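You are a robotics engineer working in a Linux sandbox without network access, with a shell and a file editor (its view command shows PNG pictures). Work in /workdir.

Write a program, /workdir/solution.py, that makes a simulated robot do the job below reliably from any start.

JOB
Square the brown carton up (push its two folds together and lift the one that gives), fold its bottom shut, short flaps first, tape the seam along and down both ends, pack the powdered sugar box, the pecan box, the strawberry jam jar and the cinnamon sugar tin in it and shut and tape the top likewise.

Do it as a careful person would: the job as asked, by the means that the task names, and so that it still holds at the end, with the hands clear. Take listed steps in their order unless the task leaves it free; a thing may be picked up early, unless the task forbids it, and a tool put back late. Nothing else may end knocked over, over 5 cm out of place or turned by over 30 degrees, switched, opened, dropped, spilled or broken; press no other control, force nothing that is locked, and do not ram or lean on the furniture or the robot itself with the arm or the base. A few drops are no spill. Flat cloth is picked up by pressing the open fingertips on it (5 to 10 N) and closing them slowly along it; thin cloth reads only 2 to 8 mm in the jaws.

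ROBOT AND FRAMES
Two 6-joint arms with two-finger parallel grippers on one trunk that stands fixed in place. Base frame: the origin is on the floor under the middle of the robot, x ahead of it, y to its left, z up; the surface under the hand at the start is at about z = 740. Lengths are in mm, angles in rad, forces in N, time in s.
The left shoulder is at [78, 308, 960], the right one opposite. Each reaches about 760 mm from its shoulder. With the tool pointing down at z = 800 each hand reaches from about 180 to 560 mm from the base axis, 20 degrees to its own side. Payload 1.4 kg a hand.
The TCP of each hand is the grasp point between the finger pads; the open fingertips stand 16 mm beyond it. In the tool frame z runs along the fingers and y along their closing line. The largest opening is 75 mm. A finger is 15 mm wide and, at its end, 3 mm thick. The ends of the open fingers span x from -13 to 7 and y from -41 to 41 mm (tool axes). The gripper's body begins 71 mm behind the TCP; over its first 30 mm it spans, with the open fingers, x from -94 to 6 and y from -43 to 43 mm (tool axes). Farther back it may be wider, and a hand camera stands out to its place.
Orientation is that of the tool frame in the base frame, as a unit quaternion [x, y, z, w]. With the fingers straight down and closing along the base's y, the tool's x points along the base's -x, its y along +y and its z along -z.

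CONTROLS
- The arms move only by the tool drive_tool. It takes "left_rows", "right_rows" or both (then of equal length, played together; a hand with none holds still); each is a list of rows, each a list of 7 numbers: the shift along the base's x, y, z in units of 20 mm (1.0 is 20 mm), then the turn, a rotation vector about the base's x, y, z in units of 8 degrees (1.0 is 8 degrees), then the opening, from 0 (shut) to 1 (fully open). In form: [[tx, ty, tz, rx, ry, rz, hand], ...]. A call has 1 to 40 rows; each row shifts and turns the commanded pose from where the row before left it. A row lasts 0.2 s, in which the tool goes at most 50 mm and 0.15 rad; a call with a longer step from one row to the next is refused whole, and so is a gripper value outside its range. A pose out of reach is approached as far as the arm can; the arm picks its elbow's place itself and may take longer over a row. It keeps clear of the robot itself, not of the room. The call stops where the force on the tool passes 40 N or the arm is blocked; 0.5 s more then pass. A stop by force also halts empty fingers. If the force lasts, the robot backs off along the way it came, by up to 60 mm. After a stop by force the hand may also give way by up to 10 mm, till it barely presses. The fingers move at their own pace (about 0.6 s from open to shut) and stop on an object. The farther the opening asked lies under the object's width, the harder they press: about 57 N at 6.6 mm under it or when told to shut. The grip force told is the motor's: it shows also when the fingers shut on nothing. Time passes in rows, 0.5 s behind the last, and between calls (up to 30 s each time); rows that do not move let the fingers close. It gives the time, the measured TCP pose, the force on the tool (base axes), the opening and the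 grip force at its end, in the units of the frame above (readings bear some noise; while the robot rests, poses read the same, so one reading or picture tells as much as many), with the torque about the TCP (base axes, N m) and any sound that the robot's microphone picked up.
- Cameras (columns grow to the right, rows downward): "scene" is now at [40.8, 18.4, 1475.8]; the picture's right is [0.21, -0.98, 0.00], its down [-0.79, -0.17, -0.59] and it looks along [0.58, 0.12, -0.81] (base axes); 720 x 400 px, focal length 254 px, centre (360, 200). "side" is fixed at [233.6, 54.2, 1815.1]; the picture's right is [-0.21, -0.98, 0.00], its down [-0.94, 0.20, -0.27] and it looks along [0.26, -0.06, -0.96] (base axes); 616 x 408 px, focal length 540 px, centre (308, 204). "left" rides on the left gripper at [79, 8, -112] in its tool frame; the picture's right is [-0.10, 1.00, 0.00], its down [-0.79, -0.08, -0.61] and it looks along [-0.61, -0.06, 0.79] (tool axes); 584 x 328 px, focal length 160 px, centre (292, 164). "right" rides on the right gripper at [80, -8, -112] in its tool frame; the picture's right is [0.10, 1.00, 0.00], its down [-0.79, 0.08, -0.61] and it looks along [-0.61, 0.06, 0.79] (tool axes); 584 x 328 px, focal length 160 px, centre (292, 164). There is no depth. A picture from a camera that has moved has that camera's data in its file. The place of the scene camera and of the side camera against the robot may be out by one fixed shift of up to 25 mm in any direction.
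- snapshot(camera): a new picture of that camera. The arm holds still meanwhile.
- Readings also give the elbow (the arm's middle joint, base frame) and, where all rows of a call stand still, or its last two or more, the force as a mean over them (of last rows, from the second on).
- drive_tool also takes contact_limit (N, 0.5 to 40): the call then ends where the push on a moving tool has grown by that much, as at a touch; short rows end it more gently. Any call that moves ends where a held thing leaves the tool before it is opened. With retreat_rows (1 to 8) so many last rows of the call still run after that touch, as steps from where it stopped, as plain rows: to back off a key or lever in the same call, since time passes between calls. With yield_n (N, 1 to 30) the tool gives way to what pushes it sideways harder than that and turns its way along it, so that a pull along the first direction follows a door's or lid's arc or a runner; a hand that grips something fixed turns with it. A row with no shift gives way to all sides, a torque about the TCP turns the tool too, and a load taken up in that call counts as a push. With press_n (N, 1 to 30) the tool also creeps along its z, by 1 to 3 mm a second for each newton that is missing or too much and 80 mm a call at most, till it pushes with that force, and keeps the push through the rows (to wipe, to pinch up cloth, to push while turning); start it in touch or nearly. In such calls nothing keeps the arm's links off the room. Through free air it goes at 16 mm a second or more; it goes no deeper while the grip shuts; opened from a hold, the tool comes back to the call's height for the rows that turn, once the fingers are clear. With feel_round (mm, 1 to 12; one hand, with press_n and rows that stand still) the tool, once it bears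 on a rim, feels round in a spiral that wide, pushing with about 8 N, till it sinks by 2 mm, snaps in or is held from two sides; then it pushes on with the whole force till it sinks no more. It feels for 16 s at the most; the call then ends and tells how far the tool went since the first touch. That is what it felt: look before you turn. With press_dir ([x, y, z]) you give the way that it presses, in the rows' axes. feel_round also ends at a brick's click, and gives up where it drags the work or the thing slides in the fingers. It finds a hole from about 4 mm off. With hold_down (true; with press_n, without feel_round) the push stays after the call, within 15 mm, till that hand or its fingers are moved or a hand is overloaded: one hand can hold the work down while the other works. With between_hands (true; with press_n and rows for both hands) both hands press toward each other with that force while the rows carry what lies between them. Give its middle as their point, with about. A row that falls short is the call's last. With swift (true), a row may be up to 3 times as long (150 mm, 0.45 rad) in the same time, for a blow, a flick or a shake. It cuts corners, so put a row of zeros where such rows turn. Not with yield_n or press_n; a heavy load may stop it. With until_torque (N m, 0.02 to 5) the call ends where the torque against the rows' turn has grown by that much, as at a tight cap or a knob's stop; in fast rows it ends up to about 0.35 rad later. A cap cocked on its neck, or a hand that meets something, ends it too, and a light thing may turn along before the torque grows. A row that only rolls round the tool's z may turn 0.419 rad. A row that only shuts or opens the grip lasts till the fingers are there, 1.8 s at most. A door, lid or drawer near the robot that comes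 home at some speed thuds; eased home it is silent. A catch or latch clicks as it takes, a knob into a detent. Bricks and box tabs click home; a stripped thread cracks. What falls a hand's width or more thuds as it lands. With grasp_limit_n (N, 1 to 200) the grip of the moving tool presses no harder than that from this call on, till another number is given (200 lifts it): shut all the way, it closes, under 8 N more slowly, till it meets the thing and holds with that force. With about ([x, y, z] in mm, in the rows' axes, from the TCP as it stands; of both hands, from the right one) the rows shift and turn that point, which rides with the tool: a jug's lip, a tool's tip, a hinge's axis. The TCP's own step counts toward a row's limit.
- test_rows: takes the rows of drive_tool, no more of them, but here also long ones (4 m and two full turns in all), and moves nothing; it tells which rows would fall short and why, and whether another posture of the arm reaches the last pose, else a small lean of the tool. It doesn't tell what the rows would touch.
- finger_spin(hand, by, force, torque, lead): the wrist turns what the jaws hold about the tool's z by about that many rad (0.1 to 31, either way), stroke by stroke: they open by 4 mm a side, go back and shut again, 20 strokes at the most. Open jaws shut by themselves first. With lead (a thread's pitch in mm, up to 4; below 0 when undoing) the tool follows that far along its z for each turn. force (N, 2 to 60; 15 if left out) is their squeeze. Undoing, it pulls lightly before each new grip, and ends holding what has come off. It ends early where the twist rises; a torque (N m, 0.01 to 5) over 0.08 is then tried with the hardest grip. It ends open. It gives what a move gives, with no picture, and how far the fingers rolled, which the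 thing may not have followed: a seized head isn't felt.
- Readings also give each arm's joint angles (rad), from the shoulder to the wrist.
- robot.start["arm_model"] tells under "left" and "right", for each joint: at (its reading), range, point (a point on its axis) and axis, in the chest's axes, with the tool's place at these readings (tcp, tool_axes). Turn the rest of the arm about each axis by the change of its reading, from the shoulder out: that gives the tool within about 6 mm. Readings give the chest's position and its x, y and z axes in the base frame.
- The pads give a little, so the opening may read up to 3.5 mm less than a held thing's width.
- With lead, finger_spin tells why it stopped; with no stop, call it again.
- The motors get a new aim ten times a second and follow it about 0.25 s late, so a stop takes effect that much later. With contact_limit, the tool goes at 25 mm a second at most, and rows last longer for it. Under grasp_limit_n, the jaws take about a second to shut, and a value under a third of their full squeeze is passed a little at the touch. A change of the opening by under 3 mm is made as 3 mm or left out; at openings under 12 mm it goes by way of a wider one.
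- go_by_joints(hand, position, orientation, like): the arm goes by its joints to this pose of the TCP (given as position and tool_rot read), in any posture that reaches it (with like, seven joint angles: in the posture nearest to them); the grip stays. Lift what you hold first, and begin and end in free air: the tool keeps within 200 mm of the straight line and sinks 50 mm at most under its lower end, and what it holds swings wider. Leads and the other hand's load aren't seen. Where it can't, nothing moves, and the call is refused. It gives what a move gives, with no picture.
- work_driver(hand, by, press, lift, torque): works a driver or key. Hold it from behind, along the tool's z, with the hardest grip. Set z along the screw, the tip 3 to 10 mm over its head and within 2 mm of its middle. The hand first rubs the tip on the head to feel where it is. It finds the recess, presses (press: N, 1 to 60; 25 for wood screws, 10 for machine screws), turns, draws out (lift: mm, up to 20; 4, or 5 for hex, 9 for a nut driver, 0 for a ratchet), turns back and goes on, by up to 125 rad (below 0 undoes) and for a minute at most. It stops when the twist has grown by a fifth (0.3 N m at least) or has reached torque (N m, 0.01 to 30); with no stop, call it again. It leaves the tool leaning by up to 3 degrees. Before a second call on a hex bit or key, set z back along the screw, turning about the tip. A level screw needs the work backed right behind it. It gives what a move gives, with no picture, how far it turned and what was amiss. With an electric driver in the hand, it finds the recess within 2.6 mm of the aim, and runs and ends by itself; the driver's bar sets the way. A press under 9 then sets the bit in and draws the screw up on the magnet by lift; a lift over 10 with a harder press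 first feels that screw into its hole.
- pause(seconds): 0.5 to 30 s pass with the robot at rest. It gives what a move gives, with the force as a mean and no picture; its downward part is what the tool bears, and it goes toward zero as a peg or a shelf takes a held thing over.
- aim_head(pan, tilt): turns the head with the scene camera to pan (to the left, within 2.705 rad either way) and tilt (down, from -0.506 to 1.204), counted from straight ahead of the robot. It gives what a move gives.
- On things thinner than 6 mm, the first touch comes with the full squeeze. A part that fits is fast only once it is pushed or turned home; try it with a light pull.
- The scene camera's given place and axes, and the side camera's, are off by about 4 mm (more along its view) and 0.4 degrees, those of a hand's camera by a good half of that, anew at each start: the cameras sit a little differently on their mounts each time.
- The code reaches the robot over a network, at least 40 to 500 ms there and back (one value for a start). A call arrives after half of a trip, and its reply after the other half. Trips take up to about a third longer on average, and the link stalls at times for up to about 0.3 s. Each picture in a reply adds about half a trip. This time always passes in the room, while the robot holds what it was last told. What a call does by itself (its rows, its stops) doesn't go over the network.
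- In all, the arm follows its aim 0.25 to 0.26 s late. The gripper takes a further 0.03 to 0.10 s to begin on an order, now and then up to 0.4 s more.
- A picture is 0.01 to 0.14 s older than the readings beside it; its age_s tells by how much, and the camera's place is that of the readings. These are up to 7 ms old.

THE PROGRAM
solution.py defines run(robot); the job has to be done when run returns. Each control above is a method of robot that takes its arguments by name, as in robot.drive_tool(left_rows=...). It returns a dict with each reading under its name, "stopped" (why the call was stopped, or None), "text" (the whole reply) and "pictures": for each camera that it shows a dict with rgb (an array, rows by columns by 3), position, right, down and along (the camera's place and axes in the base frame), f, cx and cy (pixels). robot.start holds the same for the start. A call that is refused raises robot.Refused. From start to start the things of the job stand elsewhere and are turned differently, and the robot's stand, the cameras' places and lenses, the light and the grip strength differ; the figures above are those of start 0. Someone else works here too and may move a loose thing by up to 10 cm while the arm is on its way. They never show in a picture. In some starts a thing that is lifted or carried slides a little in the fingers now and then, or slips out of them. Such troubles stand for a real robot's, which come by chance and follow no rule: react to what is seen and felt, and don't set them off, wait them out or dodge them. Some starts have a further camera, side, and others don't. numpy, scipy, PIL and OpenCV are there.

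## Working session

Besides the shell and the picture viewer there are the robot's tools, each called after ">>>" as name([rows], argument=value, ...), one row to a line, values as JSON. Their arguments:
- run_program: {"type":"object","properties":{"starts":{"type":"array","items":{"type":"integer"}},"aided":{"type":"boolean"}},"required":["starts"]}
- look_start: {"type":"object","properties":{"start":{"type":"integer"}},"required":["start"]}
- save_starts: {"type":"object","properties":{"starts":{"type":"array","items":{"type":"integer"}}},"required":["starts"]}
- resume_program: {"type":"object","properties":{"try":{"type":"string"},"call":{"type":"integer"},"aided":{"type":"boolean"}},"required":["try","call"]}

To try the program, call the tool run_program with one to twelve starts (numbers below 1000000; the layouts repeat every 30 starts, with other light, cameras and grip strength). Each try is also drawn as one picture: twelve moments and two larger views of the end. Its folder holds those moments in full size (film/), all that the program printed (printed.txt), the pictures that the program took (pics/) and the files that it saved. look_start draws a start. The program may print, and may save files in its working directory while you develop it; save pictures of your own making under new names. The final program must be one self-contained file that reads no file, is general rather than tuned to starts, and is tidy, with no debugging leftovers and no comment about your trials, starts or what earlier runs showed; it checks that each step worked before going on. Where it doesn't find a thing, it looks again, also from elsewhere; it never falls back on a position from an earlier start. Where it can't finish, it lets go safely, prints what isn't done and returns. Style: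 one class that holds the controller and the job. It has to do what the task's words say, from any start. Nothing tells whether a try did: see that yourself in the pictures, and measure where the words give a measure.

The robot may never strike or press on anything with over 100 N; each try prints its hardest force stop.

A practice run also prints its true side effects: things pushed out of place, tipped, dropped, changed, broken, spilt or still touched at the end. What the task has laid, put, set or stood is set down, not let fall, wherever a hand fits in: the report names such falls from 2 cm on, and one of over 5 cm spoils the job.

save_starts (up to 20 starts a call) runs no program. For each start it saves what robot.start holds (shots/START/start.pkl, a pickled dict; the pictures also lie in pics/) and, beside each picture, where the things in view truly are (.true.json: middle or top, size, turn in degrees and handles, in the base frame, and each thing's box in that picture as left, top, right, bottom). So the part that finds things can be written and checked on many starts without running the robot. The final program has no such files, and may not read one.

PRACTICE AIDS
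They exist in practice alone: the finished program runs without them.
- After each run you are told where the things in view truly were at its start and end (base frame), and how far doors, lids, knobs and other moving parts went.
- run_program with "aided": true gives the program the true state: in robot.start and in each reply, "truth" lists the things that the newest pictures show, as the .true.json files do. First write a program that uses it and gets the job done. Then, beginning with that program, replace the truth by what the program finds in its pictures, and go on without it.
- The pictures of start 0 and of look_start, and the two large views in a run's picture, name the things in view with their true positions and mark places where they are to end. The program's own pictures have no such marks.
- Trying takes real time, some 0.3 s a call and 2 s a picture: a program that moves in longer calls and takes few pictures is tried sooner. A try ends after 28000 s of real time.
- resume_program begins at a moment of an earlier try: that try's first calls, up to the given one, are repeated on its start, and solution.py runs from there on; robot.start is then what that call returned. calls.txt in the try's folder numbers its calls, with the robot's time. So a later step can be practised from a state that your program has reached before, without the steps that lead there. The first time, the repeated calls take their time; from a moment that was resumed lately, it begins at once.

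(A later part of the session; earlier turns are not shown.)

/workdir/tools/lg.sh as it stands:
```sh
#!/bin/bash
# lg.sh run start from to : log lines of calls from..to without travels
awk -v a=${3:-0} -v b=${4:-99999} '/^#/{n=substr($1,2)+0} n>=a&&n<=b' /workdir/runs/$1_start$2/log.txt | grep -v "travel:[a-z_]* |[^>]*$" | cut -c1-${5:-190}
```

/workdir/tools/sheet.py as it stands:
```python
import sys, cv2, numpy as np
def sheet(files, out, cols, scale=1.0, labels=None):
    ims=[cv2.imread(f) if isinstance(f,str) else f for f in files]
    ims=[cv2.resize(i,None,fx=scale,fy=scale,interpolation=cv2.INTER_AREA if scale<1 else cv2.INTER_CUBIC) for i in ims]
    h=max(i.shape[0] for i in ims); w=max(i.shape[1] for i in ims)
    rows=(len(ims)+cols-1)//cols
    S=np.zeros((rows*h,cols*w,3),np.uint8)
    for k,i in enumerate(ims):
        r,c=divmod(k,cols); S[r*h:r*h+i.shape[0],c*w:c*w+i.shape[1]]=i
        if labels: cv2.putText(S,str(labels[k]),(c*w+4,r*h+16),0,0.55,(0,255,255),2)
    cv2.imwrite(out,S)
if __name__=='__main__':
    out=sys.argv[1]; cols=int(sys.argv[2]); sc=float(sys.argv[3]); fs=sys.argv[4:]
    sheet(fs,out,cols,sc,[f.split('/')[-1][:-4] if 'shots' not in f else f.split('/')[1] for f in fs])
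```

```bash
cd /workdir; tools/lg.sh 092 30 0 275 200
```

```text
== find the things 0 (call 0)
#1 survey:4 l(288,418,970) e(-1,0,0) F(0,0,0) w75 | c 439,-309,6 yaw -102 th 2 
#2 survey:4 r(341,-201,971) e(0,-1,1) F(0,0,0) w75 | c 439,-309,6 yaw -102 th 2 
#3 survey:5 l(331,439,990) e(1,-1,0) F(0,0,0) w75 r(397,-544,960) e(-3,-4,0) F(1,1,0) w75 | c 439,-309,6 yaw -102 th 2 
== lay the tape gun ready 0 (call 5)
  #10 find r tape  0.55 (14,-3,0,0)
#11 take_gun:5 r(359,76,68) e(-1,-2,-1) F(0,0,1) w75 | c 439,-309,6 yaw -102 th 2 
  #15 find r tape  0.44 (9,-1,0,2)
#16 take_gun:8 r(361,73,27) e(-1,-3,-2) F(0,0,1) w75 | c 439,-309,6 yaw -102 th 2 
#17 take_gun:11 r(363,74,28) e(0,-1,-1) F(0,0,1) w22 | c 439,-309,6 yaw -102 th 2 
#18 take_gun:16 r(365,79,63) e(4,6,10) F(0,0,-1) w22 R(303,278,65) | c 439,-309,6 yaw -102 th 2 
#19 set_gun:5 r(373,69,28) e(-1,-2,-3) F(0,-1,1) w22 R(278,257,31) | c 439,-309,6 yaw -102 th 2 
#22 set_gun:7 r(376,75,23) e(1,3,2) F(0,0,0) w22 R(281,262,26) | c 439,-309,6 yaw -102 th 2 
#23 set_gun:10 r(377,73,28) e(2,0,-1) F(0,0,0) w22 | c 439,-309,6 yaw -102 th 2 
#24 set_gun:11 r(373,70,27) e(-1,-3,-2) F(0,0,1) w75 | c 439,-309,6 yaw -102 th 2 
#25 set_gun:12 r(368,60,141) e(1,-1,2) F(0,0,0) w75 | c 439,-309,6 yaw -102 th 2 
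  #27 look s73 err(1,5,0,0) 
== square the carton up 0 (call 27)
  #34 look s73 l59 r66 l(-65,-25,40)d(-8,-2,-7) r(151,-24,49)d(2,-1,2) err(3,4,0,0) 
  #41 look s73 l57 r64 l(-58,-23,45)d(-3,3,-1) r(152,-24,46)d(2,1,2) err(3,4,0,0) 
#43 slide_flat:14 l(-52,-44,15) e(-2,6,8) F(2,1,-8) w0 r(156,-42,15) e(1,8,9) F(0,0,-13) w0 | c 421,-309,6 yaw -101 th 2 
#44 let_go:slide_flat l(-59,-19,64) e(-2,0,0) F(-1,-1,3) w0 r(152,-16,67) e(2,1,2) F(0,0,-1) w0 | c 421,-309,6 yaw -101 th 2 
  #47 look s68 err(1,3,0,0) 
  #56 look s67 l67 r71 l(-118,5,57)d(3,3,3) r(256,0,61)d(-4,-1,-1) err(2,2,0,-1) 
  #61 look s64 l67 r68 l(-121,0,24)d(-2,1,0) r(260,2,30)d(-2,1,0) err(3,2,0,-1) 
#62 skim:2 l(-120,-3,0) e(0,-3,3) F(0,1,-2) w0 r(262,1,9) e(0,1,5) F(0,0,-3) w11 | c 421,-309,6 yaw -101 th 2 
#63 skim:4 l(-105,-1,-1) e(-5,-1,-1) F(1,1,-4) w0 r(241,0,8) e(5,0,0) F(-2,1,-6) w11 | c 421,-309,6 yaw -101 th 2 
#64 carry:2 l(-102,-1,2) e(-2,-1,2) F(8,1,-6) w0 r(236,-2,9) e(-4,-2,2) F(-9,0,-1) w11 | c 421,-309,6 yaw -101 th 2 
#65 carry:2 l(-101,1,5) e(0,1,5) F(14,0,-6) w0 r(230,-2,31) e(-3,-1,1) F(-17,0,-2) w10 | c 420,-307,16 yaw -101 th 10 
#66 carry:2 l(-105,1,1) e(-4,1,1) F(7,0,-5) w0 r(186,-2,111) e(-9,0,7) F(-7,0,-4) w11 | c 425,-284,56 yaw -101 th 49 
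#67 carry:2 l(-106,1,0) e(-6,2,0) F(4,0,-6) w0 r(83,-4,142) e(-8,-2,-3) F(-1,-1,-9) w11 | c 435,-233,75 yaw -102 th 96 
#68 bend_over:4 l(-250,0,151) e(0,0,1) F(0,0,0) w0 | c 435,-232,73 yaw -102 th 96 
#69 bend_over:6 r(-2,-4,104) e(9,-2,3) F(-4,1,-15) w11 | c 441,-193,53 yaw -102 th 135 
#70 bend_over:8 r(64,-3,142) e(-3,-1,-1) F(0,0,-1) w11 | c 434,-223,71 yaw -102 th 106 
#71 let_go:bend_over r(79,-2,192) e(0,1,0) F(0,0,1) w11 | c 430,-246,74 yaw -102 th 84 
  #74 look s64 err(2,2,0,1) 
== stand the carton up 0 (call 74)
  #81 look s64 l68 l(-100,-145,169)d(-1,-1,-1) err(2,2,0,1) 
#82 stand_up:9 l(-23,-113,146) e(-1,0,0) F(0,0,0) w60 | c 430,-246,74 yaw -102 th 84 
#83 pinch_flap:1 l(-15,-109,166) e(7,4,20) F(-6,-4,0) w3 | c 434,-242,87 yaw -102 th 83 up[-16,-1,99] 
#84 stand_up:17 l(-92,28,257) e(-2,-2,-8) F(0,0,1) w3 | c 428,-214,146 yaw -61 th 83 up[-2,-100,2] 
#85 stand_up:18 l(-91,29,239) e(-2,-2,-6) F(0,0,1) w3 | c 428,-215,129 yaw -61 th 82 
  #86 look s61 err(7,3,0,-1) 
#88 pull_square:9 r(70,-37,280) e(0,1,0) F(0,0,1) w0 | c 431,-222,128 yaw -61 th 87 
#89 pull_square:9 r(70,-39,279) e(0,-1,-1) F(0,0,1) w0 | c 431,-222,128 yaw -61 th 87 
  #91 look s59 err(5,2,0,-1) 
#92 stand_up:34 l(-36,72,239) e(-1,0,-6) F(0,0,0) w50 | c 431,-221,126 yaw -61 th 86 
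#93 stand_up:35 l(-85,69,307) e(0,-2,2) F(0,0,0) w50 | c 431,-221,126 yaw -61 th 86 
  #95 look s64 err(6,3,0,-1) 
== fold the short bottom flaps 0 (call 95)
  #100 look s59 r65 r(-107,-32,271)d(7,-2,-1) err(4,1,0,-1) 
#102 fold_short:5 r(-116,-32,246) e(0,-2,9) F(-1,1,-4) w75 | c 432,-221,126 yaw -61 th 86 
#103 fold_short:7 r(-93,-33,241) e(-6,-3,9) F(1,1,-8) w74 | c 433,-220,126 yaw -61 th 86 lB=17
#104 fold_short:7 r(-56,-34,203) e(1,-4,-5) F(2,0,-5) w75 | c 433,-220,126 yaw -61 th 87 lB=68
#105 fold_short:7 r(-53,-34,174) e(-7,-4,-3) F(1,0,-4) w75 | c 433,-223,126 yaw -61 th 87 lB=101
#106 fold_short:12 r(-75,-33,130) e(5,-3,3) F(-1,1,-2) w26 | c 436,-225,126 yaw -60 th 87 lB=156
#107 fold_short:13 r(-51,-34,154) e(-1,-4,-3) F(0,0,2) w54 | c 432,-219,128 yaw -61 th 87 lB=123
#108 fold_short:14 r(-65,-32,275) e(2,-2,1) F(-1,0,-1) w54 | c 435,-220,126 yaw -62 th 87 lB=98
  #110 look s56 r59 r(-65,-37,275)d(-1,-2,0) err(4,1,0,-1) l=97/98
== fold the short bottom flaps 1 (call 110)
  #115 look s59 r57 r(125,-28,272)d(2,2,0) err(3,1,1,-1) 
#117 fold_short:5 r(122,-32,238) e(2,-2,1) F(-1,0,0) w75 | c 435,-220,126 yaw -62 th 87 lB=98
#118 fold_short:7 r(90,-30,235) e(2,0,3) F(-2,0,-4) w75 | c 428,-209,126 yaw -62 th 87 lB=84 rB=12
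#119 fold_short:7 r(51,-29,205) e(-6,2,-3) F(-2,0,-5) w75 | c 427,-209,126 yaw -62 th 87 lB=83 rB=56
#120 fold_short:7 r(47,-30,175) e(1,0,-2) F(0,0,-1) w75 | c 427,-209,126 yaw -62 th 87 lB=83 rB=101
#121 fold_short:12 r(75,-33,129) e(-5,-3,2) F(1,0,-2) w26 | c 428,-222,130 yaw -58 th 87 up[-3,-100,0] lB=83 rB=157
#122 fold_short:13 r(50,-32,156) e(-1,-2,0) F(0,0,1) w54 | c 430,-228,129 yaw -56 th 87 lB=83 rB=123
#123 fold_short:14 r(66,-32,272) e(-1,-2,-2) F(-1,0,3) w54 | c 429,-228,126 yaw -56 th 87 lB=83 rB=99
  #125 look s65 r54 r(62,-32,273)d(2,-3,1) err(3,0,0,-1) r=108/99
== fold the long bottom flaps 0 (call 125)
  #130 look s66 l74 l(-153,72,235)d(-5,-3,2) err(3,0,0,-1) r=109/99
#132 roll_long:5 l(-89,73,232) e(-1,0,0) F(-2,0,1) w44 | c 429,-227,126 yaw -56 th 87 lB=83 rB=99
#133 pinch_flap:1 l(-89,73,231) e(-1,0,-2) F(-3,0,1) w3 | c 431,-226,127 yaw -56 th 87 lB=83 rB=99
#134 roll_long:7 l(-88,23,197) e(0,-1,1) F(2,1,-5) w3 | c 432,-229,126 yaw -56 th 87 bB=74 lB=88 rB=89
  #135 look s53 err(5,1,0,-3) r=100/89
#137 fold_longs:5 r(76,16,201) e(-1,-4,2) F(0,1,-5) w0 | c 432,-228,126 yaw -56 th 87 bB=76 lB=88 rB=89
#138 leave_long:1 l(-92,26,203) e(-4,1,2) F(7,1,-1) w15 | c 433,-228,127 yaw -56 th 87 bB=76 lB=88 rB=89
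#139 leave_long:2 l(-142,24,202) e(1,0,1) F(1,0,-1) w16 | c 433,-227,126 yaw -56 th 87 bB=80 lB=88 rB=89
#140 fold_longs:7 r(76,15,186) e(0,-5,1) F(0,1,-14) w0 | c 432,-227,126 yaw -56 th 87 bB=90 lB=90 rB=90
  #145 look s55 l78 l(-143,-74,235)d(2,-1,1) err(2,0,0,-1) 
#147 roll_long:5 l(-90,-73,233) e(-2,-2,1) F(4,0,-1) w44 | c 433,-227,126 yaw -56 th 87 bB=90 lB=90 rB=90
#148 pinch_flap:1 l(-89,-72,234) e(-1,0,1) F(4,0,-1) w3 | c 433,-227,126 yaw -56 th 87 bB=90 lB=90 rB=90
#149 roll_long:7 l(-88,-25,196) e(0,-1,0) F(-1,0,-4) w3 | c 435,-226,126 yaw -57 th 88 bB=90 fB=73 lB=90 rB=90
#150 fold_longs:10 r(69,29,215) e(-8,3,-8) F(2,-3,1) w42 | c 429,-228,126 yaw -58 th 88 bB=82 fB=73 lB=89 rB=89
#151 fold_longs:11 r(72,28,206) e(-5,7,8) F(1,-2,-9) w41 | c 427,-229,126 yaw -58 th 88 bB=84 fB=76 lB=89 rB=90
#152 leave_long:1 l(-88,-26,203) e(0,-1,2) F(-1,0,0) w16 | c 425,-235,127 yaw -62 th 88 bB=88 fB=77 lB=90 rB=90 fT=3
#153 leave_long:2 l(-143,-27,203) e(0,-2,2) F(-2,1,1) w16 | c 425,-236,127 yaw -62 th 88 bB=89 fB=77 lB=90 rB=90
#154 fold_longs:13 r(75,17,193) e(-2,-4,9) F(0,2,-20) w41 | c 422,-236,126 yaw -62 th 88 bB=90 fB=78 lB=90 rB=90
#155 fold_longs:15 l(-57,1,210) e(3,1,4) F(0,0,0) w30 | c 422,-237,126 yaw -62 th 88 bB=90 fB=78 lB=90 rB=90
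  #157 look s58 l57 l(-63,11,211)d(-2,3,1) err(3,1,0,0) 
#158 fold_longs:17 l(-54,-2,197) e(6,-2,12) F(1,0,-2) w30 | c 422,-237,126 yaw -62 th 88 bB=90 fB=78 lB=90 rB=90 fT=6
#159 fold_longs:18 l(-63,-5,182) e(-2,-5,-2) F(0,1,-9) w30 r(73,38,203) e(-4,17,18) F(1,-2,-2) w42 | c 421,-237,126 yaw -62 th 88 bB=90 fB=90 lB=90 rB=90 fT=6
#160 fold_longs:19 r(126,-1,239) e(1,-1,-1) F(0,0,0) w42 | c 424,-235,126 yaw -62 th 88 bB=90 fB=90 lB=90 rB=90 fT=4
  #164 find r tape  0.73 (-4,-2,1,1)
#165 take_gun:5 r(345,-155,69) e(0,-1,0) F(0,0,0) w75 | c 424,-235,126 yaw -62 th 88 bB=90 fB=90 lB=90 rB=90 fT=4
  #166 find r tape  0.64 (-6,-4,0,1)
#167 take_gun:8 r(350,-156,31) e(0,-1,2) F(0,0,-1) w75 | c 424,-235,126 yaw -62 th 88 bB=90 fB=90 lB=90 rB=90 fT=4
#168 take_gun:11 r(352,-156,31) e(2,-1,2) F(0,0,-1) w22 | c 424,-235,126 yaw -62 th 88 bB=90 fB=90 lB=90 rB=90 fT=4
#169 take_gun:16 r(337,-159,-23) e(1,0,2) F(0,0,0) w22 R(385,37,-27) | c 424,-235,126 yaw -62 th 88 bB=90 fB=90 lB=90 rB=90 fT=4
  #170 hold (-1,-1,1) (0,1,-1)
  #172 hold (0,0,0) (1,-1,-1)
  #177 look s62 r(81,-6,44)d(-4,-8,4) R(86,-2,38) err(4,2,0,-1) 
  #180 look s62 r(82,1,37)d(-4,-1,1) R(90,5,29) err(3,2,0,-1) 
#181 roll_seam:4 r(89,1,13) e(4,1,2) F(0,1,-7) w22 R(94,8,9) | c 424,-235,126 yaw -62 th 88 bB=90 fB=90 lB=90 rB=90 fT=4  >>heard: rip
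  #182 look s61 r(84,3,17)d(-5,2,4) R(94,8,9) err(3,1,0,0) 
#183 roll_seam:5 r(125,-17,-18) e(29,-17,-29) F(0,-1,0) w22 R(134,-11,-28) | c 424,-235,126 yaw -62 th 88 bB=90 fB=90 lB=90 rB=90 fT=4  >>heard: snap
  #184 look s60 r(122,-20,-17)d(-2,-2,0) R(133,-13,-27) err(4,2,0,0) 
#185 roll_seam:6 r(95,-20,-18) e(37,-20,-29) F(-3,1,-3) w22 R(114,-15,-29) | c 425,-234,127 yaw -62 th 88 bB=90 fB=90 lB=90 rB=90 fT=3
  #186 look s58 r(100,-21,-17)d(4,-2,1) R(114,-15,-29) err(3,1,0,-1) 
#187 roll_seam:7 r(66,-13,-16) e(46,-13,-27) F(-4,0,-1) w22 R(116,-4,-28) | c 409,-204,126 yaw -64 th 88 bB=90 fB=90 lB=90 rB=90  >>heard: rip
#188 roll_seam:8 r(125,2,61) e(0,2,1) F(0,0,-2) w22 R(168,19,48) | c 409,-204,126 yaw -64 th 88 bB=90 fB=90 lB=90 rB=90  >>heard: snap
  #189 look s54 R(167,17,49) err(3,2,0,0) 
   tape scene {} ...
  #191 hold (1,-1,0) (1,-1,-1)
  #195 look s54 r(79,-5,40)d(-7,-7,4) R(85,-2,34) err(2,2,0,1) 
  #197 look s57 r(79,-2,38)d(-3,-2,3) R(92,5,29) err(5,2,0,-1) f=83/90
#199 roll_seam:4 r(90,3,14) e(5,3,4) F(0,1,-10) w22 R(97,12,10) | c 409,-204,126 yaw -64 th 88 bB=90 fB=90 lB=90 rB=90  >>heard: rip
  #200 look s54 r(90,7,17)d(-3,4,3) R(97,12,10) err(2,2,0,0) f=82/90
#201 roll_seam:5 r(118,-26,-24) e(22,-26,-35) F(0,0,-2) w22 R(125,-22,-33) | c 409,-204,126 yaw -64 th 88 bB=90 fB=90 lB=90 rB=90  >>heard: snap
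  #202 look s55 r(118,-28,-24)d(-1,-2,0) R(125,-22,-33) err(1,2,0,1) 
#203 roll_seam:6 r(94,-29,-27) e(36,-29,-38) F(-4,1,-1) w22 R(115,-21,-38) | c 406,-198,126 yaw -66 th 88 bB=90 fB=90 lB=90 rB=90
  #204 look s58 r(109,-26,-26)d(6,0,1) R(115,-21,-38) err(-1,2,0,2) 
#205 roll_seam:7 r(57,-28,-26) e(37,-28,-37) F(-4,0,-2) w22 R(114,-20,-37) | c 388,-150,126 yaw -68 th 88 bB=90 fB=90 lB=90 rB=90
#206 roll_seam:8 r(124,3,61) e(-1,3,1) F(0,-1,0) w22 R(175,15,50) | c 388,-150,126 yaw -68 th 88 bB=90 fB=90 lB=90 rB=90  >>heard: rip
  #207 look s59 R(175,15,51) err(3,2,0,0) 
   tape scene {} ...
  #209 hold (1,0,-1) (1,-1,-1)
  #214 look s59 r(80,-6,40)d(-5,-7,4) R(85,1,35) err(2,3,0,0) 
  #216 look s61 r(82,-1,37)d(-3,-1,1) R(88,6,30) err(2,3,0,0) 
#218 roll_seam:4 r(89,2,13) e(4,3,2) F(0,1,-12) w22 R(92,14,9) | c 388,-151,126 yaw -68 th 88 bB=90 fB=90 lB=90 rB=90
  #219 look s59 r(87,5,17)d(-2,2,4) R(92,14,9) err(2,2,0,0) 
#220 roll_seam:5 r(116,-39,-31) e(20,-39,-42) F(0,0,-3) w22 R(123,-31,-41) | c 388,-150,126 yaw -68 th 88 bB=90 fB=90 lB=90 rB=90  >>heard: snap
  #221 look s57 r(117,-39,-31)d(0,-1,0) R(122,-33,-40) err(2,2,0,0) 
#222 roll_seam:6 r(88,-48,-41) e(30,-48,-52) F(-4,0,-1) w22 R(113,-40,-51) | c 384,-138,126 yaw -70 th 88 bB=90 fB=90 lB=90 rB=90
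  #223 look s59 r(102,-49,-38)d(1,-3,3) R(113,-40,-51) err(2,3,0,0) 
#224 roll_seam:7 r(51,-59,-46) e(31,-58,-57) F(-3,-1,0) w22 R(116,-47,-59) | c 380,-92,126 yaw -78 th 88 bB=90 fB=81 lB=90 rB=90
#225 roll_seam:8 r(125,3,62) e(0,3,2) F(0,0,0) w22 R(174,25,48) | c 380,-92,126 yaw -78 th 88 bB=90 fB=81 lB=90 rB=90  >>heard: rip
  #226 look s27 R(174,25,48) err(60,-42,62,4) 
   tape scene {} ..#
!! TROUBLE no tape shows on the flaps
#227 let_go:withdraw r(38,-98,134) e(3,3,2) F(-1,-1,0) w22 R(176,28,121) | c 380,-92,126 yaw -78 th 88 bB=90 fB=81 lB=90 rB=90  >>heard: snap
#228 let_go:withdraw l(-59,-12,253) e(-2,-2,3) F(1,0,-1) w30 R(177,31,121) | c 379,-90,126 yaw -79 th 88 bB=90 fB=81 lB=90 rB=90
  #231 look s57 R(225,-220,-63) err(1,2,0,-1) l=82/90 r=58/90 n=80/81 f=85/90
== fold the short bottom flaps 2 (call 231)
#233 set_gun:5 r(532,-23,-147) e(-1,-1,1) F(0,0,0) w22 R(526,183,-149) | c 379,-90,126 yaw -79 th 88 
#234 set_gun:7 r(535,-21,-152) e(2,0,6) F(0,0,-1) w22 R(530,184,-152) | c 379,-90,126 yaw -79 th 88 
#235 set_gun:10 r(536,-22,31) e(3,-1,3) F(0,0,0) w22 | c 379,-90,126 yaw -79 th 88 
#236 set_gun:11 r(535,-23,32) e(2,-1,4) F(0,0,0) w75 | c 379,-90,126 yaw -79 th 88 
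#237 set_gun:12 r(523,-30,139) e(0,-2,1) F(0,0,1) w75 | c 379,-90,126 yaw -79 th 88 
#240 take_ends:3 l(-131,0,147) e(-2,0,-1) F(2,1,-1) w0 r(129,-1,149) e(0,-1,0) F(-1,1,-1) w75 | c 379,-90,126 yaw -79 th 88 bB=90 fB=81 lB=90 rB=90
  #247 look s60 l48 r50 l(-132,0,148)d(0,0,0) r(136,-1,145)d(8,0,-3) err(2,3,0,-1) l=78/90 r=59/90
#249 take_ends:5 l(-109,-1,143) e(-5,-1,-6) F(1,0,0) w0 r(107,2,150) e(3,2,2) F(-1,1,-1) w75 | c 380,-87,126 yaw -78 th 88 bB=90 fB=81 lB=90 rB=90
#250 take_ends:6 l(-107,-2,145) e(-3,-2,-4) F(5,0,0) w0 r(105,1,150) e(1,1,2) F(-5,0,-1) w74 | c 380,-87,127 yaw -78 th 88 bB=90 fB=81 lB=90 rB=90
#251 centre_open:6 l(-108,1,145) e(-4,1,-3) F(7,0,-1) w0 r(105,2,150) e(1,2,1) F(-5,-1,1) w74 | c 436,-222,126 yaw -59 th 88 bB=90 fB=81 lB=90 rB=90
#252 leave_ends:1 l(-109,1,145) e(-5,1,-4) F(3,1,-1) w0 r(110,3,150) e(6,3,2) F(-1,-1,0) w75 | c 436,-223,126 yaw -59 th 88 bB=90 fB=81 lB=90 rB=90
#253 leave_ends:2 l(-139,-39,149) e(0,1,0) F(0,0,0) w0 r(139,-41,152) e(0,-1,3) F(0,1,0) w75 | c 436,-223,126 yaw -59 th 88 bB=90 fB=81 lB=90 rB=90
  #256 look s52 err(9,2,0,0) l=76/90 r=46/90
  #262 look s55 r60 r(70,-27,256)d(5,3,3) err(9,2,0,-1) l=78/90 r=42/90
#264 fold_short:5 r(65,-30,219) e(-1,0,0) F(0,0,-1) w75 | c 436,-223,126 yaw -59 th 88 bB=90 fB=81 lB=90 rB=90
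#265 fold_short:7 r(49,-36,198) e(-18,-6,-21) F(-1,0,0) w75 | c 436,-223,126 yaw -59 th 88 bB=90 fB=81 lB=90 rB=90
#266 fold_short:7 r(45,-36,196) e(-12,-6,-13) F(-2,0,-1) w75 | c 436,-221,126 yaw -59 th 88 bB=90 fB=81 lB=90 rB=90
#267 fold_short:7 r(48,-37,189) e(2,-7,12) F(0,1,-10) w75 | c 436,-221,126 yaw -59 th 88 bB=90 fB=88 lB=90 rB=90
#268 fold_short:12 r(60,-36,182) e(-20,-6,55) F(4,1,-24) w26 | c 437,-222,127 yaw -59 th 88 bB=90 fB=90 lB=90 rB=90
#269 fold_short:13 r(52,-34,189) e(2,-3,33) F(-1,1,-14) w54 | c 437,-220,126 yaw -59 th 88 bB=90 fB=90 lB=90 rB=90
#270 fold_short:14 r(65,-30,275) e(-1,1,2) F(0,0,1) w54 | c 437,-218,126 yaw -59 th 88 bB=90 fB=90 lB=90 rB=90
  #272 look s54 r63 r(72,-33,275)d(1,-1,0) err(7,2,0,-1) l=73/90 r=90/90
== fold the long bottom flaps 1 (call 272)
  #279 look s50 l68 l(-144,26,179)d(1,0,0) err(4,1,1,0) l=81/90
```

```bash
cd /workdir; tools/lg.sh 092 33 121 320 170 | sed 's/| c /|/'
```

```text
#124 take_ends:3 l(-131,0,148) e(-2,0,-1) F(0,0,1) w0 r(133,2,142) e(4,2,-7) F(-1,-2,2) w75 |448,-247,126 yaw -54 th 87 lB=84 rB=84
  #131 look s61 l69 r61 l(-128,4,145)d(1,4,-3) r(145,0,144)d(4,-5,-6) err(6,-1,0,0) 
  #138 look s61 l69 r63 l(-129,3,148)d(0,4,0) r(133,2,147)d(-1,0,-1) err(6,-1,0,0) 
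#140 take_ends:5 l(-107,-1,146) e(-3,-1,-2) F(1,0,-1) w0 r(106,0,147) e(2,0,-1) F(0,0,0) w75 |450,-250,126 yaw -54 th 87 lB=84 rB=84
#141 take_ends:6 l(-106,0,149) e(-1,0,1) F(4,0,0) w0 r(103,-1,147) e(-1,-1,-1) F(-4,0,0) w75 |450,-250,127 yaw -53 th 87 lB=84 rB=84
#142 centre_open:6 l(-104,-1,149) e(0,-1,0) F(4,0,0) w0 r(105,1,147) e(2,1,-1) F(-5,-1,0) w75 |435,-223,127 yaw -59 th 87 lB=84 rB=84
#143 leave_ends:1 l(-106,1,148) e(-2,1,-1) F(1,0,-1) w0 r(109,1,147) e(5,1,-1) F(-1,0,0) w75 |435,-223,127 yaw -59 th 87 lB=84 rB=84
#144 leave_ends:2 l(-140,-39,149) e(-1,1,1) F(1,0,-1) w0 r(138,-41,148) e(-1,-1,0) F(0,0,0) w75 |435,-222,126 yaw -59 th 87 lB=84 rB=84
  #147 look s64 err(5,-1,0,-1) l=76/84
  #152 look s64 l61 l(-151,67,229)d(-2,-3,-3) err(5,-1,0,-1) l=75/84
#154 roll_long:5 l(-90,74,233) e(-2,2,1) F(3,0,-1) w44 |435,-223,126 yaw -59 th 87 lB=84 rB=84
#155 pinch_flap:1 l(-89,72,232) e(-1,0,0) F(1,0,0) w3 |438,-221,127 yaw -59 th 87 lB=84 rB=84
#156 roll_long:7 l(-89,22,195) e(-1,-2,-2) F(2,1,-5) w3 |439,-224,126 yaw -59 th 89 bB=73 lB=88 rB=89
  #157 look s60 err(4,-1,0,-2) l=80/88
#159 fold_longs:5 r(75,18,202) e(-2,-2,4) F(0,0,-5) w0 |439,-224,126 yaw -59 th 89 bB=75 lB=88 rB=89
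#160 leave_long:1 l(-92,23,200) e(-4,-2,-1) F(6,2,-1) w16 |439,-223,127 yaw -60 th 89 bB=78 lB=89 rB=89
#161 leave_long:2 l(-143,24,203) e(0,-1,2) F(0,0,0) w16 |439,-222,126 yaw -59 th 89 bB=81 lB=89 rB=89
#162 fold_longs:7 r(73,17,185) e(-4,-3,0) F(0,1,-12) w0 |440,-221,126 yaw -59 th 89 bB=90 lB=90 rB=90
  #168 look s55 l77 l(-151,-72,229)d(-4,2,-3) err(4,-1,0,1) 
#170 roll_long:5 l(-89,-70,235) e(-1,0,2) F(3,0,-1) w44 |440,-222,126 yaw -59 th 89 bB=90 lB=90 rB=90
#171 pinch_flap:1 l(-89,-70,234) e(-1,1,2) F(3,0,-1) w3 |440,-222,126 yaw -59 th 89 bB=90 lB=90 rB=90
#172 roll_long:7 l(-89,-22,196) e(-1,2,-1) F(1,0,-3) w3 |440,-221,126 yaw -59 th 89 bB=90 fB=72 lB=90 rB=90
#173 fold_longs:10 r(69,33,215) e(-8,7,-8) F(2,-3,0) w42 |436,-224,126 yaw -60 th 89 bB=83 fB=72 lB=89 rB=89
#174 fold_longs:11 r(72,30,205) e(-5,9,6) F(1,-2,-8) w41 |431,-226,126 yaw -61 th 89 bB=86 fB=76 lB=89 rB=89 fT=4
#175 leave_long:1 l(-89,-30,201) e(-1,-6,0) F(1,1,0) w16 |431,-228,127 yaw -62 th 90 bB=88 fB=77 lB=90 rB=90 fT=4
#176 leave_long:2 l(-144,-26,202) e(-1,-1,1) F(0,0,0) w16 |426,-231,127 yaw -62 th 89 bB=90 fB=79 lB=90 rB=90
#177 fold_longs:13 r(73,22,195) e(-4,1,10) F(1,1,-19) w41 |426,-231,126 yaw -62 th 89 bB=90 fB=80 lB=91 rB=91
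#178 fold_longs:15 l(-58,1,210) e(2,1,3) F(-1,0,1) w30 |425,-231,126 yaw -62 th 89 bB=90 fB=80 lB=92 rB=92
  #180 look s62 l66 l(-58,15,208)d(4,0,-2) err(5,0,0,-1) l=84/92 n=87/80
#181 fold_longs:17 l(-53,-2,193) e(7,-2,8) F(-1,0,0) w30 |425,-231,126 yaw -62 th 89 bB=91 fB=80 lB=93 rB=94
#182 fold_longs:18 l(-64,-5,179) e(-4,-5,-5) F(-1,0,-7) w30 r(72,40,203) e(-5,19,18) F(1,-3,-3) w42 |423,-233,126 yaw -63 th 89 bB=90 fB=90 lB=91 rB=91 fT=7
#183 fold_longs:19 r(124,0,240) e(-1,0,0) F(0,-1,1) w42 |426,-231,126 yaw -63 th 89 bB=90 fB=90 lB=90 rB=90 fT=4
  #187 find r tape  0.77 (4,-2,1,2)
#188 take_gun:5 r(376,-136,70) e(0,0,1) F(0,0,0) w75 |426,-231,126 yaw -63 th 89 bB=90 fB=90 lB=90 rB=90 fT=4
  #189 find r tape  0.62 (3,-3,1,3)
#190 take_gun:8 r(381,-134,31) e(0,2,2) F(0,-1,1) w75 |426,-231,126 yaw -63 th 89 bB=90 fB=90 lB=90 rB=90 fT=4
#191 take_gun:11 r(384,-134,33) e(2,2,4) F(-1,0,0) w22 |426,-231,126 yaw -63 th 89 bB=90 fB=90 lB=90 rB=90 fT=4
#192 take_gun:16 r(367,-138,-23) e(0,3,3) F(0,0,0) w22 R(405,53,-27) |426,-231,126 yaw -63 th 89 bB=90 fB=90 lB=90 rB=90 fT=4
  #193 hold (1,-2,0) (0,1,-1)
  #195 hold (-1,-2,0) (0,-3,-1)
  #200 look s62 r(79,-5,44)d(-5,-3,7) R(83,-2,39) err(6,0,0,-2) 
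  #202 look s64 r(83,-1,37)d(-2,0,2) R(87,3,31) err(6,1,0,-1) 
#203 roll_seam:4 r(86,1,13) e(1,1,2) F(0,0,-7) w22 R(88,5,9) |427,-231,126 yaw -63 th 89 bB=90 fB=90 lB=90 rB=90 fT=4  >>heard: rip
  #204 look s61 r(84,1,16)d(-4,0,3) R(88,5,9) err(4,0,0,0) 
#205 roll_seam:5 r(120,-18,-16) e(24,-18,-27) F(0,-1,1) w22 R(124,-16,-26) |427,-231,126 yaw -63 th 89 bB=90 fB=90 lB=90 rB=90 fT=4  >>heard: snap
  #206 look s61 r(118,-20,-17)d(-2,-2,-1) R(124,-16,-26) err(5,1,0,-1) 
#207 roll_seam:6 r(100,-18,-17) e(42,-18,-28) F(-4,0,0) w22 R(114,-17,-26) |426,-229,128 yaw -63 th 89 bB=90 fB=90 lB=90 rB=90 fT=3
  #208 look s61 r(102,-22,-15)d(2,-4,2) R(114,-17,-26) err(7,1,0,-1) 
#209 roll_seam:7 r(91,-18,-14) e(71,-18,-25) F(-6,0,0) w22 R(113,-5,-25) |420,-223,131 yaw -65 th 89 up[6,-100,0] bB=90 fB=90 lB=90 rB=90 fT=3  >>heard: rip
#210 roll_seam:8 r(123,0,59) e(-2,0,-1) F(0,-1,2) w22 R(140,13,47) |421,-223,126 yaw -64 th 89 bB=90 fB=90 lB=91 rB=91  >>heard: rip
  #211 look s60 R(140,13,47) err(6,0,0,-1) 
   tape scene {} ##.
#212 let_go:shut_flaps l(-116,-7,243) e(-1,-2,4) F(0,0,0) w30 R(140,13,47) |421,-223,126 yaw -64 th 89 bB=90 fB=90 lB=90 rB=90
  #213 look s59 R(140,13,47) err(5,0,0,-1) n=81/90 f=88/90
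== tape the bottom 0 (call 213)
  #215 hold (-1,-2,0) (0,-4,-2)
  #222 look s60 l71 r(140,-6,-8)d(-4,-6,5) l(-145,1,156)d(-2,-1,-3) R(139,-2,-11) err(5,0,0,-1) 
#224 roll_end:4 l(-113,1,157) e(-2,1,1) F(1,0,0) w0 r(121,2,-14) e(-1,2,0) F(0,-1,0) w22 R(123,4,-17) |421,-223,126 yaw -64 th 89 
  #225 look s56 r(118,-1,-10)d(-3,-3,4) R(123,4,-17) err(5,0,0,-1) 
#226 roll_end:5 l(-108,1,155) e(-4,1,-2) F(2,0,-1) w0 r(115,1,-14) e(0,1,0) F(0,0,0) w22 R(115,6,-21) |423,-228,126 yaw -64 th 89 
#227 roll_end:6 l(-107,1,157) e(-2,1,0) F(8,0,-1) w0 r(109,0,-14) e(-6,0,0) F(-6,-1,0) w22 R(114,4,-21) |423,-228,126 yaw -64 th 89 
  #228 look s57 r(105,-1,-10)d(1,-1,4) R(114,4,-21) err(5,0,0,-1) 
#229 roll_end:8 r(108,-1,-28) e(-7,-1,2) F(-5,-1,0) w22 R(113,4,-38) |425,-229,127 yaw -64 th 89   >>heard: rip
  #230 look s56 r(103,-3,-27)d(-3,-1,1) R(113,4,-38) err(4,0,0,0) 
#231 roll_end:9 r(104,-3,-54) e(-11,-3,-4) F(-5,-1,1) w22 R(113,4,-65) |424,-231,139 yaw -64 th 89 up[-14,-99,0]   >>heard: rip
#232 roll_end:10 l(-120,0,158) e(-1,0,2) F(2,0,-1) w0 r(133,0,-39) e(-2,0,1) F(0,-1,1) w22 R(131,7,-52) |428,-236,126 yaw -64 th 89 
#233 roll_end:11 l(-165,-1,158) e(-1,-1,2) F(1,0,-1) w0 r(98,3,41) e(-2,3,1) F(0,-1,0) w22 R(97,9,29) |428,-236,126 yaw -64 th 89 
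  #234 hold (-1,-2,-1) (0,-4,-2)
  #237 look s61 r(75,1,33)d(-2,3,-2) R(82,6,24) err(5,0,0,-1) 
  #240 look s61 r(85,1,35)d(0,0,0) R(91,5,26) err(6,0,0,-1) 
#241 roll_seam:4 r(90,2,15) e(5,2,4) F(0,0,-7) w22 R(94,10,9) |428,-236,126 yaw -64 th 89   >>heard: snap, rip
  #242 look s61 r(86,3,19)d(-4,1,4) R(94,10,9) err(5,0,0,-1) 
#243 roll_seam:5 r(120,-21,-19) e(24,-21,-30) F(0,-1,1) w22 R(129,-16,-32) |429,-237,126 yaw -64 th 89   >>heard: snap
  #244 look s62 r(117,-22,-20)d(-2,-1,-1) R(129,-16,-32) err(5,0,0,-1) 
#245 roll_seam:6 r(38,-26,-21) e(-3,-26,-32) F(-1,-1,1) w22 R(115,-16,-32) |403,-182,126 yaw -66 th 89 
  #246 look s29 r(42,-25,-18)d(3,-2,2) R(115,-16,-32) err(66,0,1,-2) 
#247 roll_seam:7 r(34,-22,-21) e(49,-22,-32) F(-5,-1,2) w22 R(114,-14,-33) |406,-173,126 yaw -69 th 89   >>heard: rip
#248 roll_seam:8 r(123,1,58) e(-2,1,-2) F(0,-1,1) w22 R(186,-9,44) |416,-182,126 yaw -64 th 89   >>heard: snap
#250 set_gun:5 r(379,-101,-146) e(0,2,2) F(-1,-1,0) w22 R(476,60,-148) |416,-182,126 yaw -64 th 89 
#253 set_gun:7 r(386,-100,-148) e(6,3,10) F(-1,-1,0) w22 R(481,62,-151) |416,-182,126 yaw -64 th 89 
#254 set_gun:10 r(386,-102,36) e(6,1,8) F(-1,0,0) w22 |416,-182,126 yaw -64 th 89 
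#255 set_gun:11 r(381,-102,34) e(2,1,6) F(0,0,0) w75 |416,-182,126 yaw -64 th 89 
#256 set_gun:12 r(367,-108,137) e(-1,-1,-1) F(-1,-1,1) w75 |416,-182,126 yaw -64 th 89 
== tape the bottom 1 (call 256)
  #260 look s27 r27 r(194,38,161)d(0,0,0) err(64,0,0,-3) 
   tape scene {} ........#...
   tape scene {'end': -1} ...
   tape right {'end': 1} ...
  #263 find r tape  0.79 (3,-2,1,1)
#264 take_gun:5 r(367,-128,60) e(-8,-1,-9) F(0,-1,2) w75 |416,-182,126 yaw -65 th 89 
  #267 find r tape  0.66 (3,-2,1,3)
#268 take_gun:8 r(388,-122,38) e(8,3,9) F(-1,-1,1) w75 
#269 take_gun:11 r(387,-122,38) e(8,3,9) F(-1,-1,0) w22 
#270 take_gun:16 r(363,-127,-25) e(-3,3,1) F(-1,-2,1) w22 
  #271 hold (2,-2,2) (0,-2,-1)
  #273 hold (0,-2,2) (0,-2,-1)
  #280 look s61 l75 r(172,-2,-13)d(-4,-6,7) l(-113,20,154)d(-2,2,-2) R(172,1,-18) err(4,0,0,0) 
!! TROUBLE the carton is not where it was
#281 let_go:withdraw r(171,-3,56) e(-1,-1,0) F(0,-1,1) w22 R(172,1,51) |415,-213,126 yaw -62 th 89 
#282 let_go:withdraw l(-172,22,212) e(-2,-1,3) F(2,0,-1) w0 R(171,-2,50) |415,-213,126 yaw -62 th 89 
  #285 look s61 R(26,-247,-71) err(5,0,0,-1) 
== tape the bottom 2 (call 285)
#286 travel:bring_gun l(-620,239,253) e(-2,0,3) F(0,0,-1) w0 r(152,15,3) e(7,15,17) F(0,-2,-2) w0 R(422,-54,-71) |392,-172,126 yaw -65 th 89   >>heard: thud  >>stopped
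!! TROUBLE stopped in row 17 (right hand): the held thing left the tool; the commanded pose is now the measured one
#287 let_go:withdraw r(158,-47,234) e(0,-1,0) F(0,0,0) w0 |392,-172,126 yaw -65 th 89 
  #289 look s62 err(5,0,0,-1) 
== tape the bottom 3 (call 289)
  #297 look s62 l71 r63 l(-136,-42,155)d(-2,0,-4) r(141,-3,147)d(7,-4,-2) err(4,0,0,-1) 
#299 bring_to_spot:8 l(-108,-43,157) e(-4,-1,-1) F(6,1,-3) w0 r(121,6,151) e(17,6,0) F(-3,0,-1) w0 |395,-174,127 yaw -63 th 89 
#300 bring_to_spot:9 l(-107,-42,159) e(-3,0,1) F(9,1,-3) w0 r(119,4,151) e(15,4,0) F(-6,-1,-1) w0 |395,-174,127 yaw -63 th 89 
#301 bring_to_spot:10 l(-40,-38,160) e(-2,-5,1) F(8,2,-2) w0 r(178,28,151) e(12,4,0) F(-6,-2,1) w0 |432,-224,127 yaw -57 th 92 
#302 let_go:bring_to_spot l(-147,-48,171) e(0,-1,1) F(0,0,0) w0 r(154,-37,200) e(3,-5,-1) F(-1,0,1) w0 |432,-225,126 yaw -57 th 92 
  #303 look s62 err(5,0,0,-1) 
  #307 look s63 r79 r(201,55,153)d(2,1,-6) err(5,0,0,-1) 
   tape scene {} ...........#
   tape scene {'end': -1} ...
   tape right {'end': 1} ###
  #312 find r tape  0.04 
!! TROUBLE the tape gun is not where it was
#313 let_go:withdraw r(188,-97,183) e(-3,0,-1) F(1,0,0) w75 |432,-224,126 yaw -57 th 92 
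  #315 look s62 err(5,0,0,-1) 
== tape the bottom 4 (call 315)
  #318 look s63 r81 r(202,56,156)d(2,2,-5) err(5,0,0,-1) 
   tape scene {} ...........#
   tape scene {'end': -1} ...
   tape right {'end': 1} ###
  #323 find r tape  0.02 
!! TROUBLE the tape gun is not where it was
```

```bash
cd /workdir; tools/lg.sh 092 39 0 320 170 | sed 's/| c .*//'; python3 - <<'E'
import json,glob
for f in sorted(glob.glob('/workdir/runs/092_start39/pics/*'))[:40]: print(f.split('/')[-1],end=' ')
E
```

```text
== find the things 0 (call 0)
#1 survey:4 l(304,380,979) e(0,0,0) F(0,0,0) w75 
#2 survey:4 r(315,-333,1017) e(0,1,0) F(0,0,0) w75 
#3 survey:5 l(331,440,991) e(1,0,1) F(0,0,0) w75 r(400,-540,957) e(0,0,-3) F(0,0,1) w75 
  #5 find s tape  0.62 (22,-14,0,0)
== lay the tape gun ready 0 (call 5)
  #10 find r tape  0.32 (28,-1,0,-2)
#11 take_gun:5 r(334,148,74) e(-1,-10,6) F(-4,8,-55) w75 
#13 settle:look_at l(-591,-515,250) e(0,0,0) F(0,0,0) w75 r(335,160,76) e(0,3,8) F(-6,11,-73) w75 
!! TROUBLE stopped in row 3 (right hand): the force on the tool passed its limit at 40 N 
#14 let_go:withdraw r(355,112,130) e(-4,-15,-22) F(0,-2,7) w75 
  #16 look s65 err(-2,17,0,1) 
== lay the tape gun ready 1 (call 16)
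  #21 find r tape  0.23 (37,4,1,2)
#22 take_gun:5 r(299,110,31) e(-3,-24,-28) F(-7,-3,-43) w75 
  #26 find r tape  0.31 (18,-12,-4,3)
!! TROUBLE the tape gun has been moved
#27 let_go:withdraw r(328,97,103) e(-5,-1,-5) F(1,-2,4) w75 
  #29 look s66 err(-2,17,0,1) 
== lay the tape gun ready 2 (call 29)
#31 settle:look_at l(-591,-515,250) e(0,-1,0) F(0,0,-1) w75 r(314,92,34) e(-11,-37,-54) F(-3,-2,-16) w75 
!! TROUBLE stopped in row 3 (right hand): the force on the tool passed its limit at 40 N 
#32 let_go:withdraw r(352,94,95) e(12,27,-14) F(0,-1,2) w75 
  #34 look s64 err(-2,17,0,1) 
== lay the tape gun ready 3 (call 34)
  #39 find r tape  0.31 (29,-11,-2,3)
#40 take_gun:5 r(314,118,36) e(-3,-17,-24) F(-8,-2,-51) w75 
  #44 find r tape  0.31 (11,-17,-4,6)
#45 take_gun:8 r(317,114,30) e(-17,-20,5) F(-12,-1,-81) w74 
#46 take_gun:11 r(329,136,29) e(-5,2,4) F(-4,-3,-27) w0 
!! TROUBLE the right fingers have missed the tape gun
#47 let_go:withdraw r(347,96,86) e(-12,-11,-17) F(0,-2,-5) w0 
  #49 look s62 err(-1,17,0,1) 
000_left.json 000_left.png 000_right.json 000_right.png 000_scene.json 000_scene.png 000_side.json 000_side.png 006_scene.json 006_scene.png 012_right.json 012_right.png 020_scene.json 020_scene.png 026_right.json 026_right.png 032_right.json 032_right.png 036_scene.json 036_scene.png 042_scene.json 042_scene.png 048_right.json 048_right.png 054_right.json 054_right.png 061_scene.json 061_scene.png 
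```

```bash
cd /workdir; python3 tools/sheet.py view/a.png 2 1.0 runs/092_start39/pics/006_scene.png runs/092_start39/pics/012_right.png runs/092_start39/pics/026_right.png runs/092_start39/pics/000_side.png; ls runs/092_start39/film; head -20 runs/092_start39/calls.txt | cut -c1-200
```

```text
00_0s.png
01_6s.png
02_11s.png
03_21s.png
04_30s.png
05_36s.png
06_46s.png
07_53s.png
08_61s.png
09_72s.png
10_79s.png
11_79s.png
1 1.0 s drive_tool
2 2.1 s drive_tool
3 4.4 s drive_tool
4 5.6 s aim_head
5 5.8 s snapshot
6 9.9 s drive_tool
7 11.2 s drive_tool
8 12.5 s drive_tool
9 13.8 s drive_tool
10 13.9 s snapshot
11 16.3 s drive_tool
12 17.6 s drive_tool
13 18.8 s drive_tool
14 21.4 s drive_tool
15 24.1 s drive_tool
16 24.3 s snapshot
17 27.7 s drive_tool
18 28.9 s drive_tool
19 30.2 s drive_tool
20 31.7 s drive_tool
```

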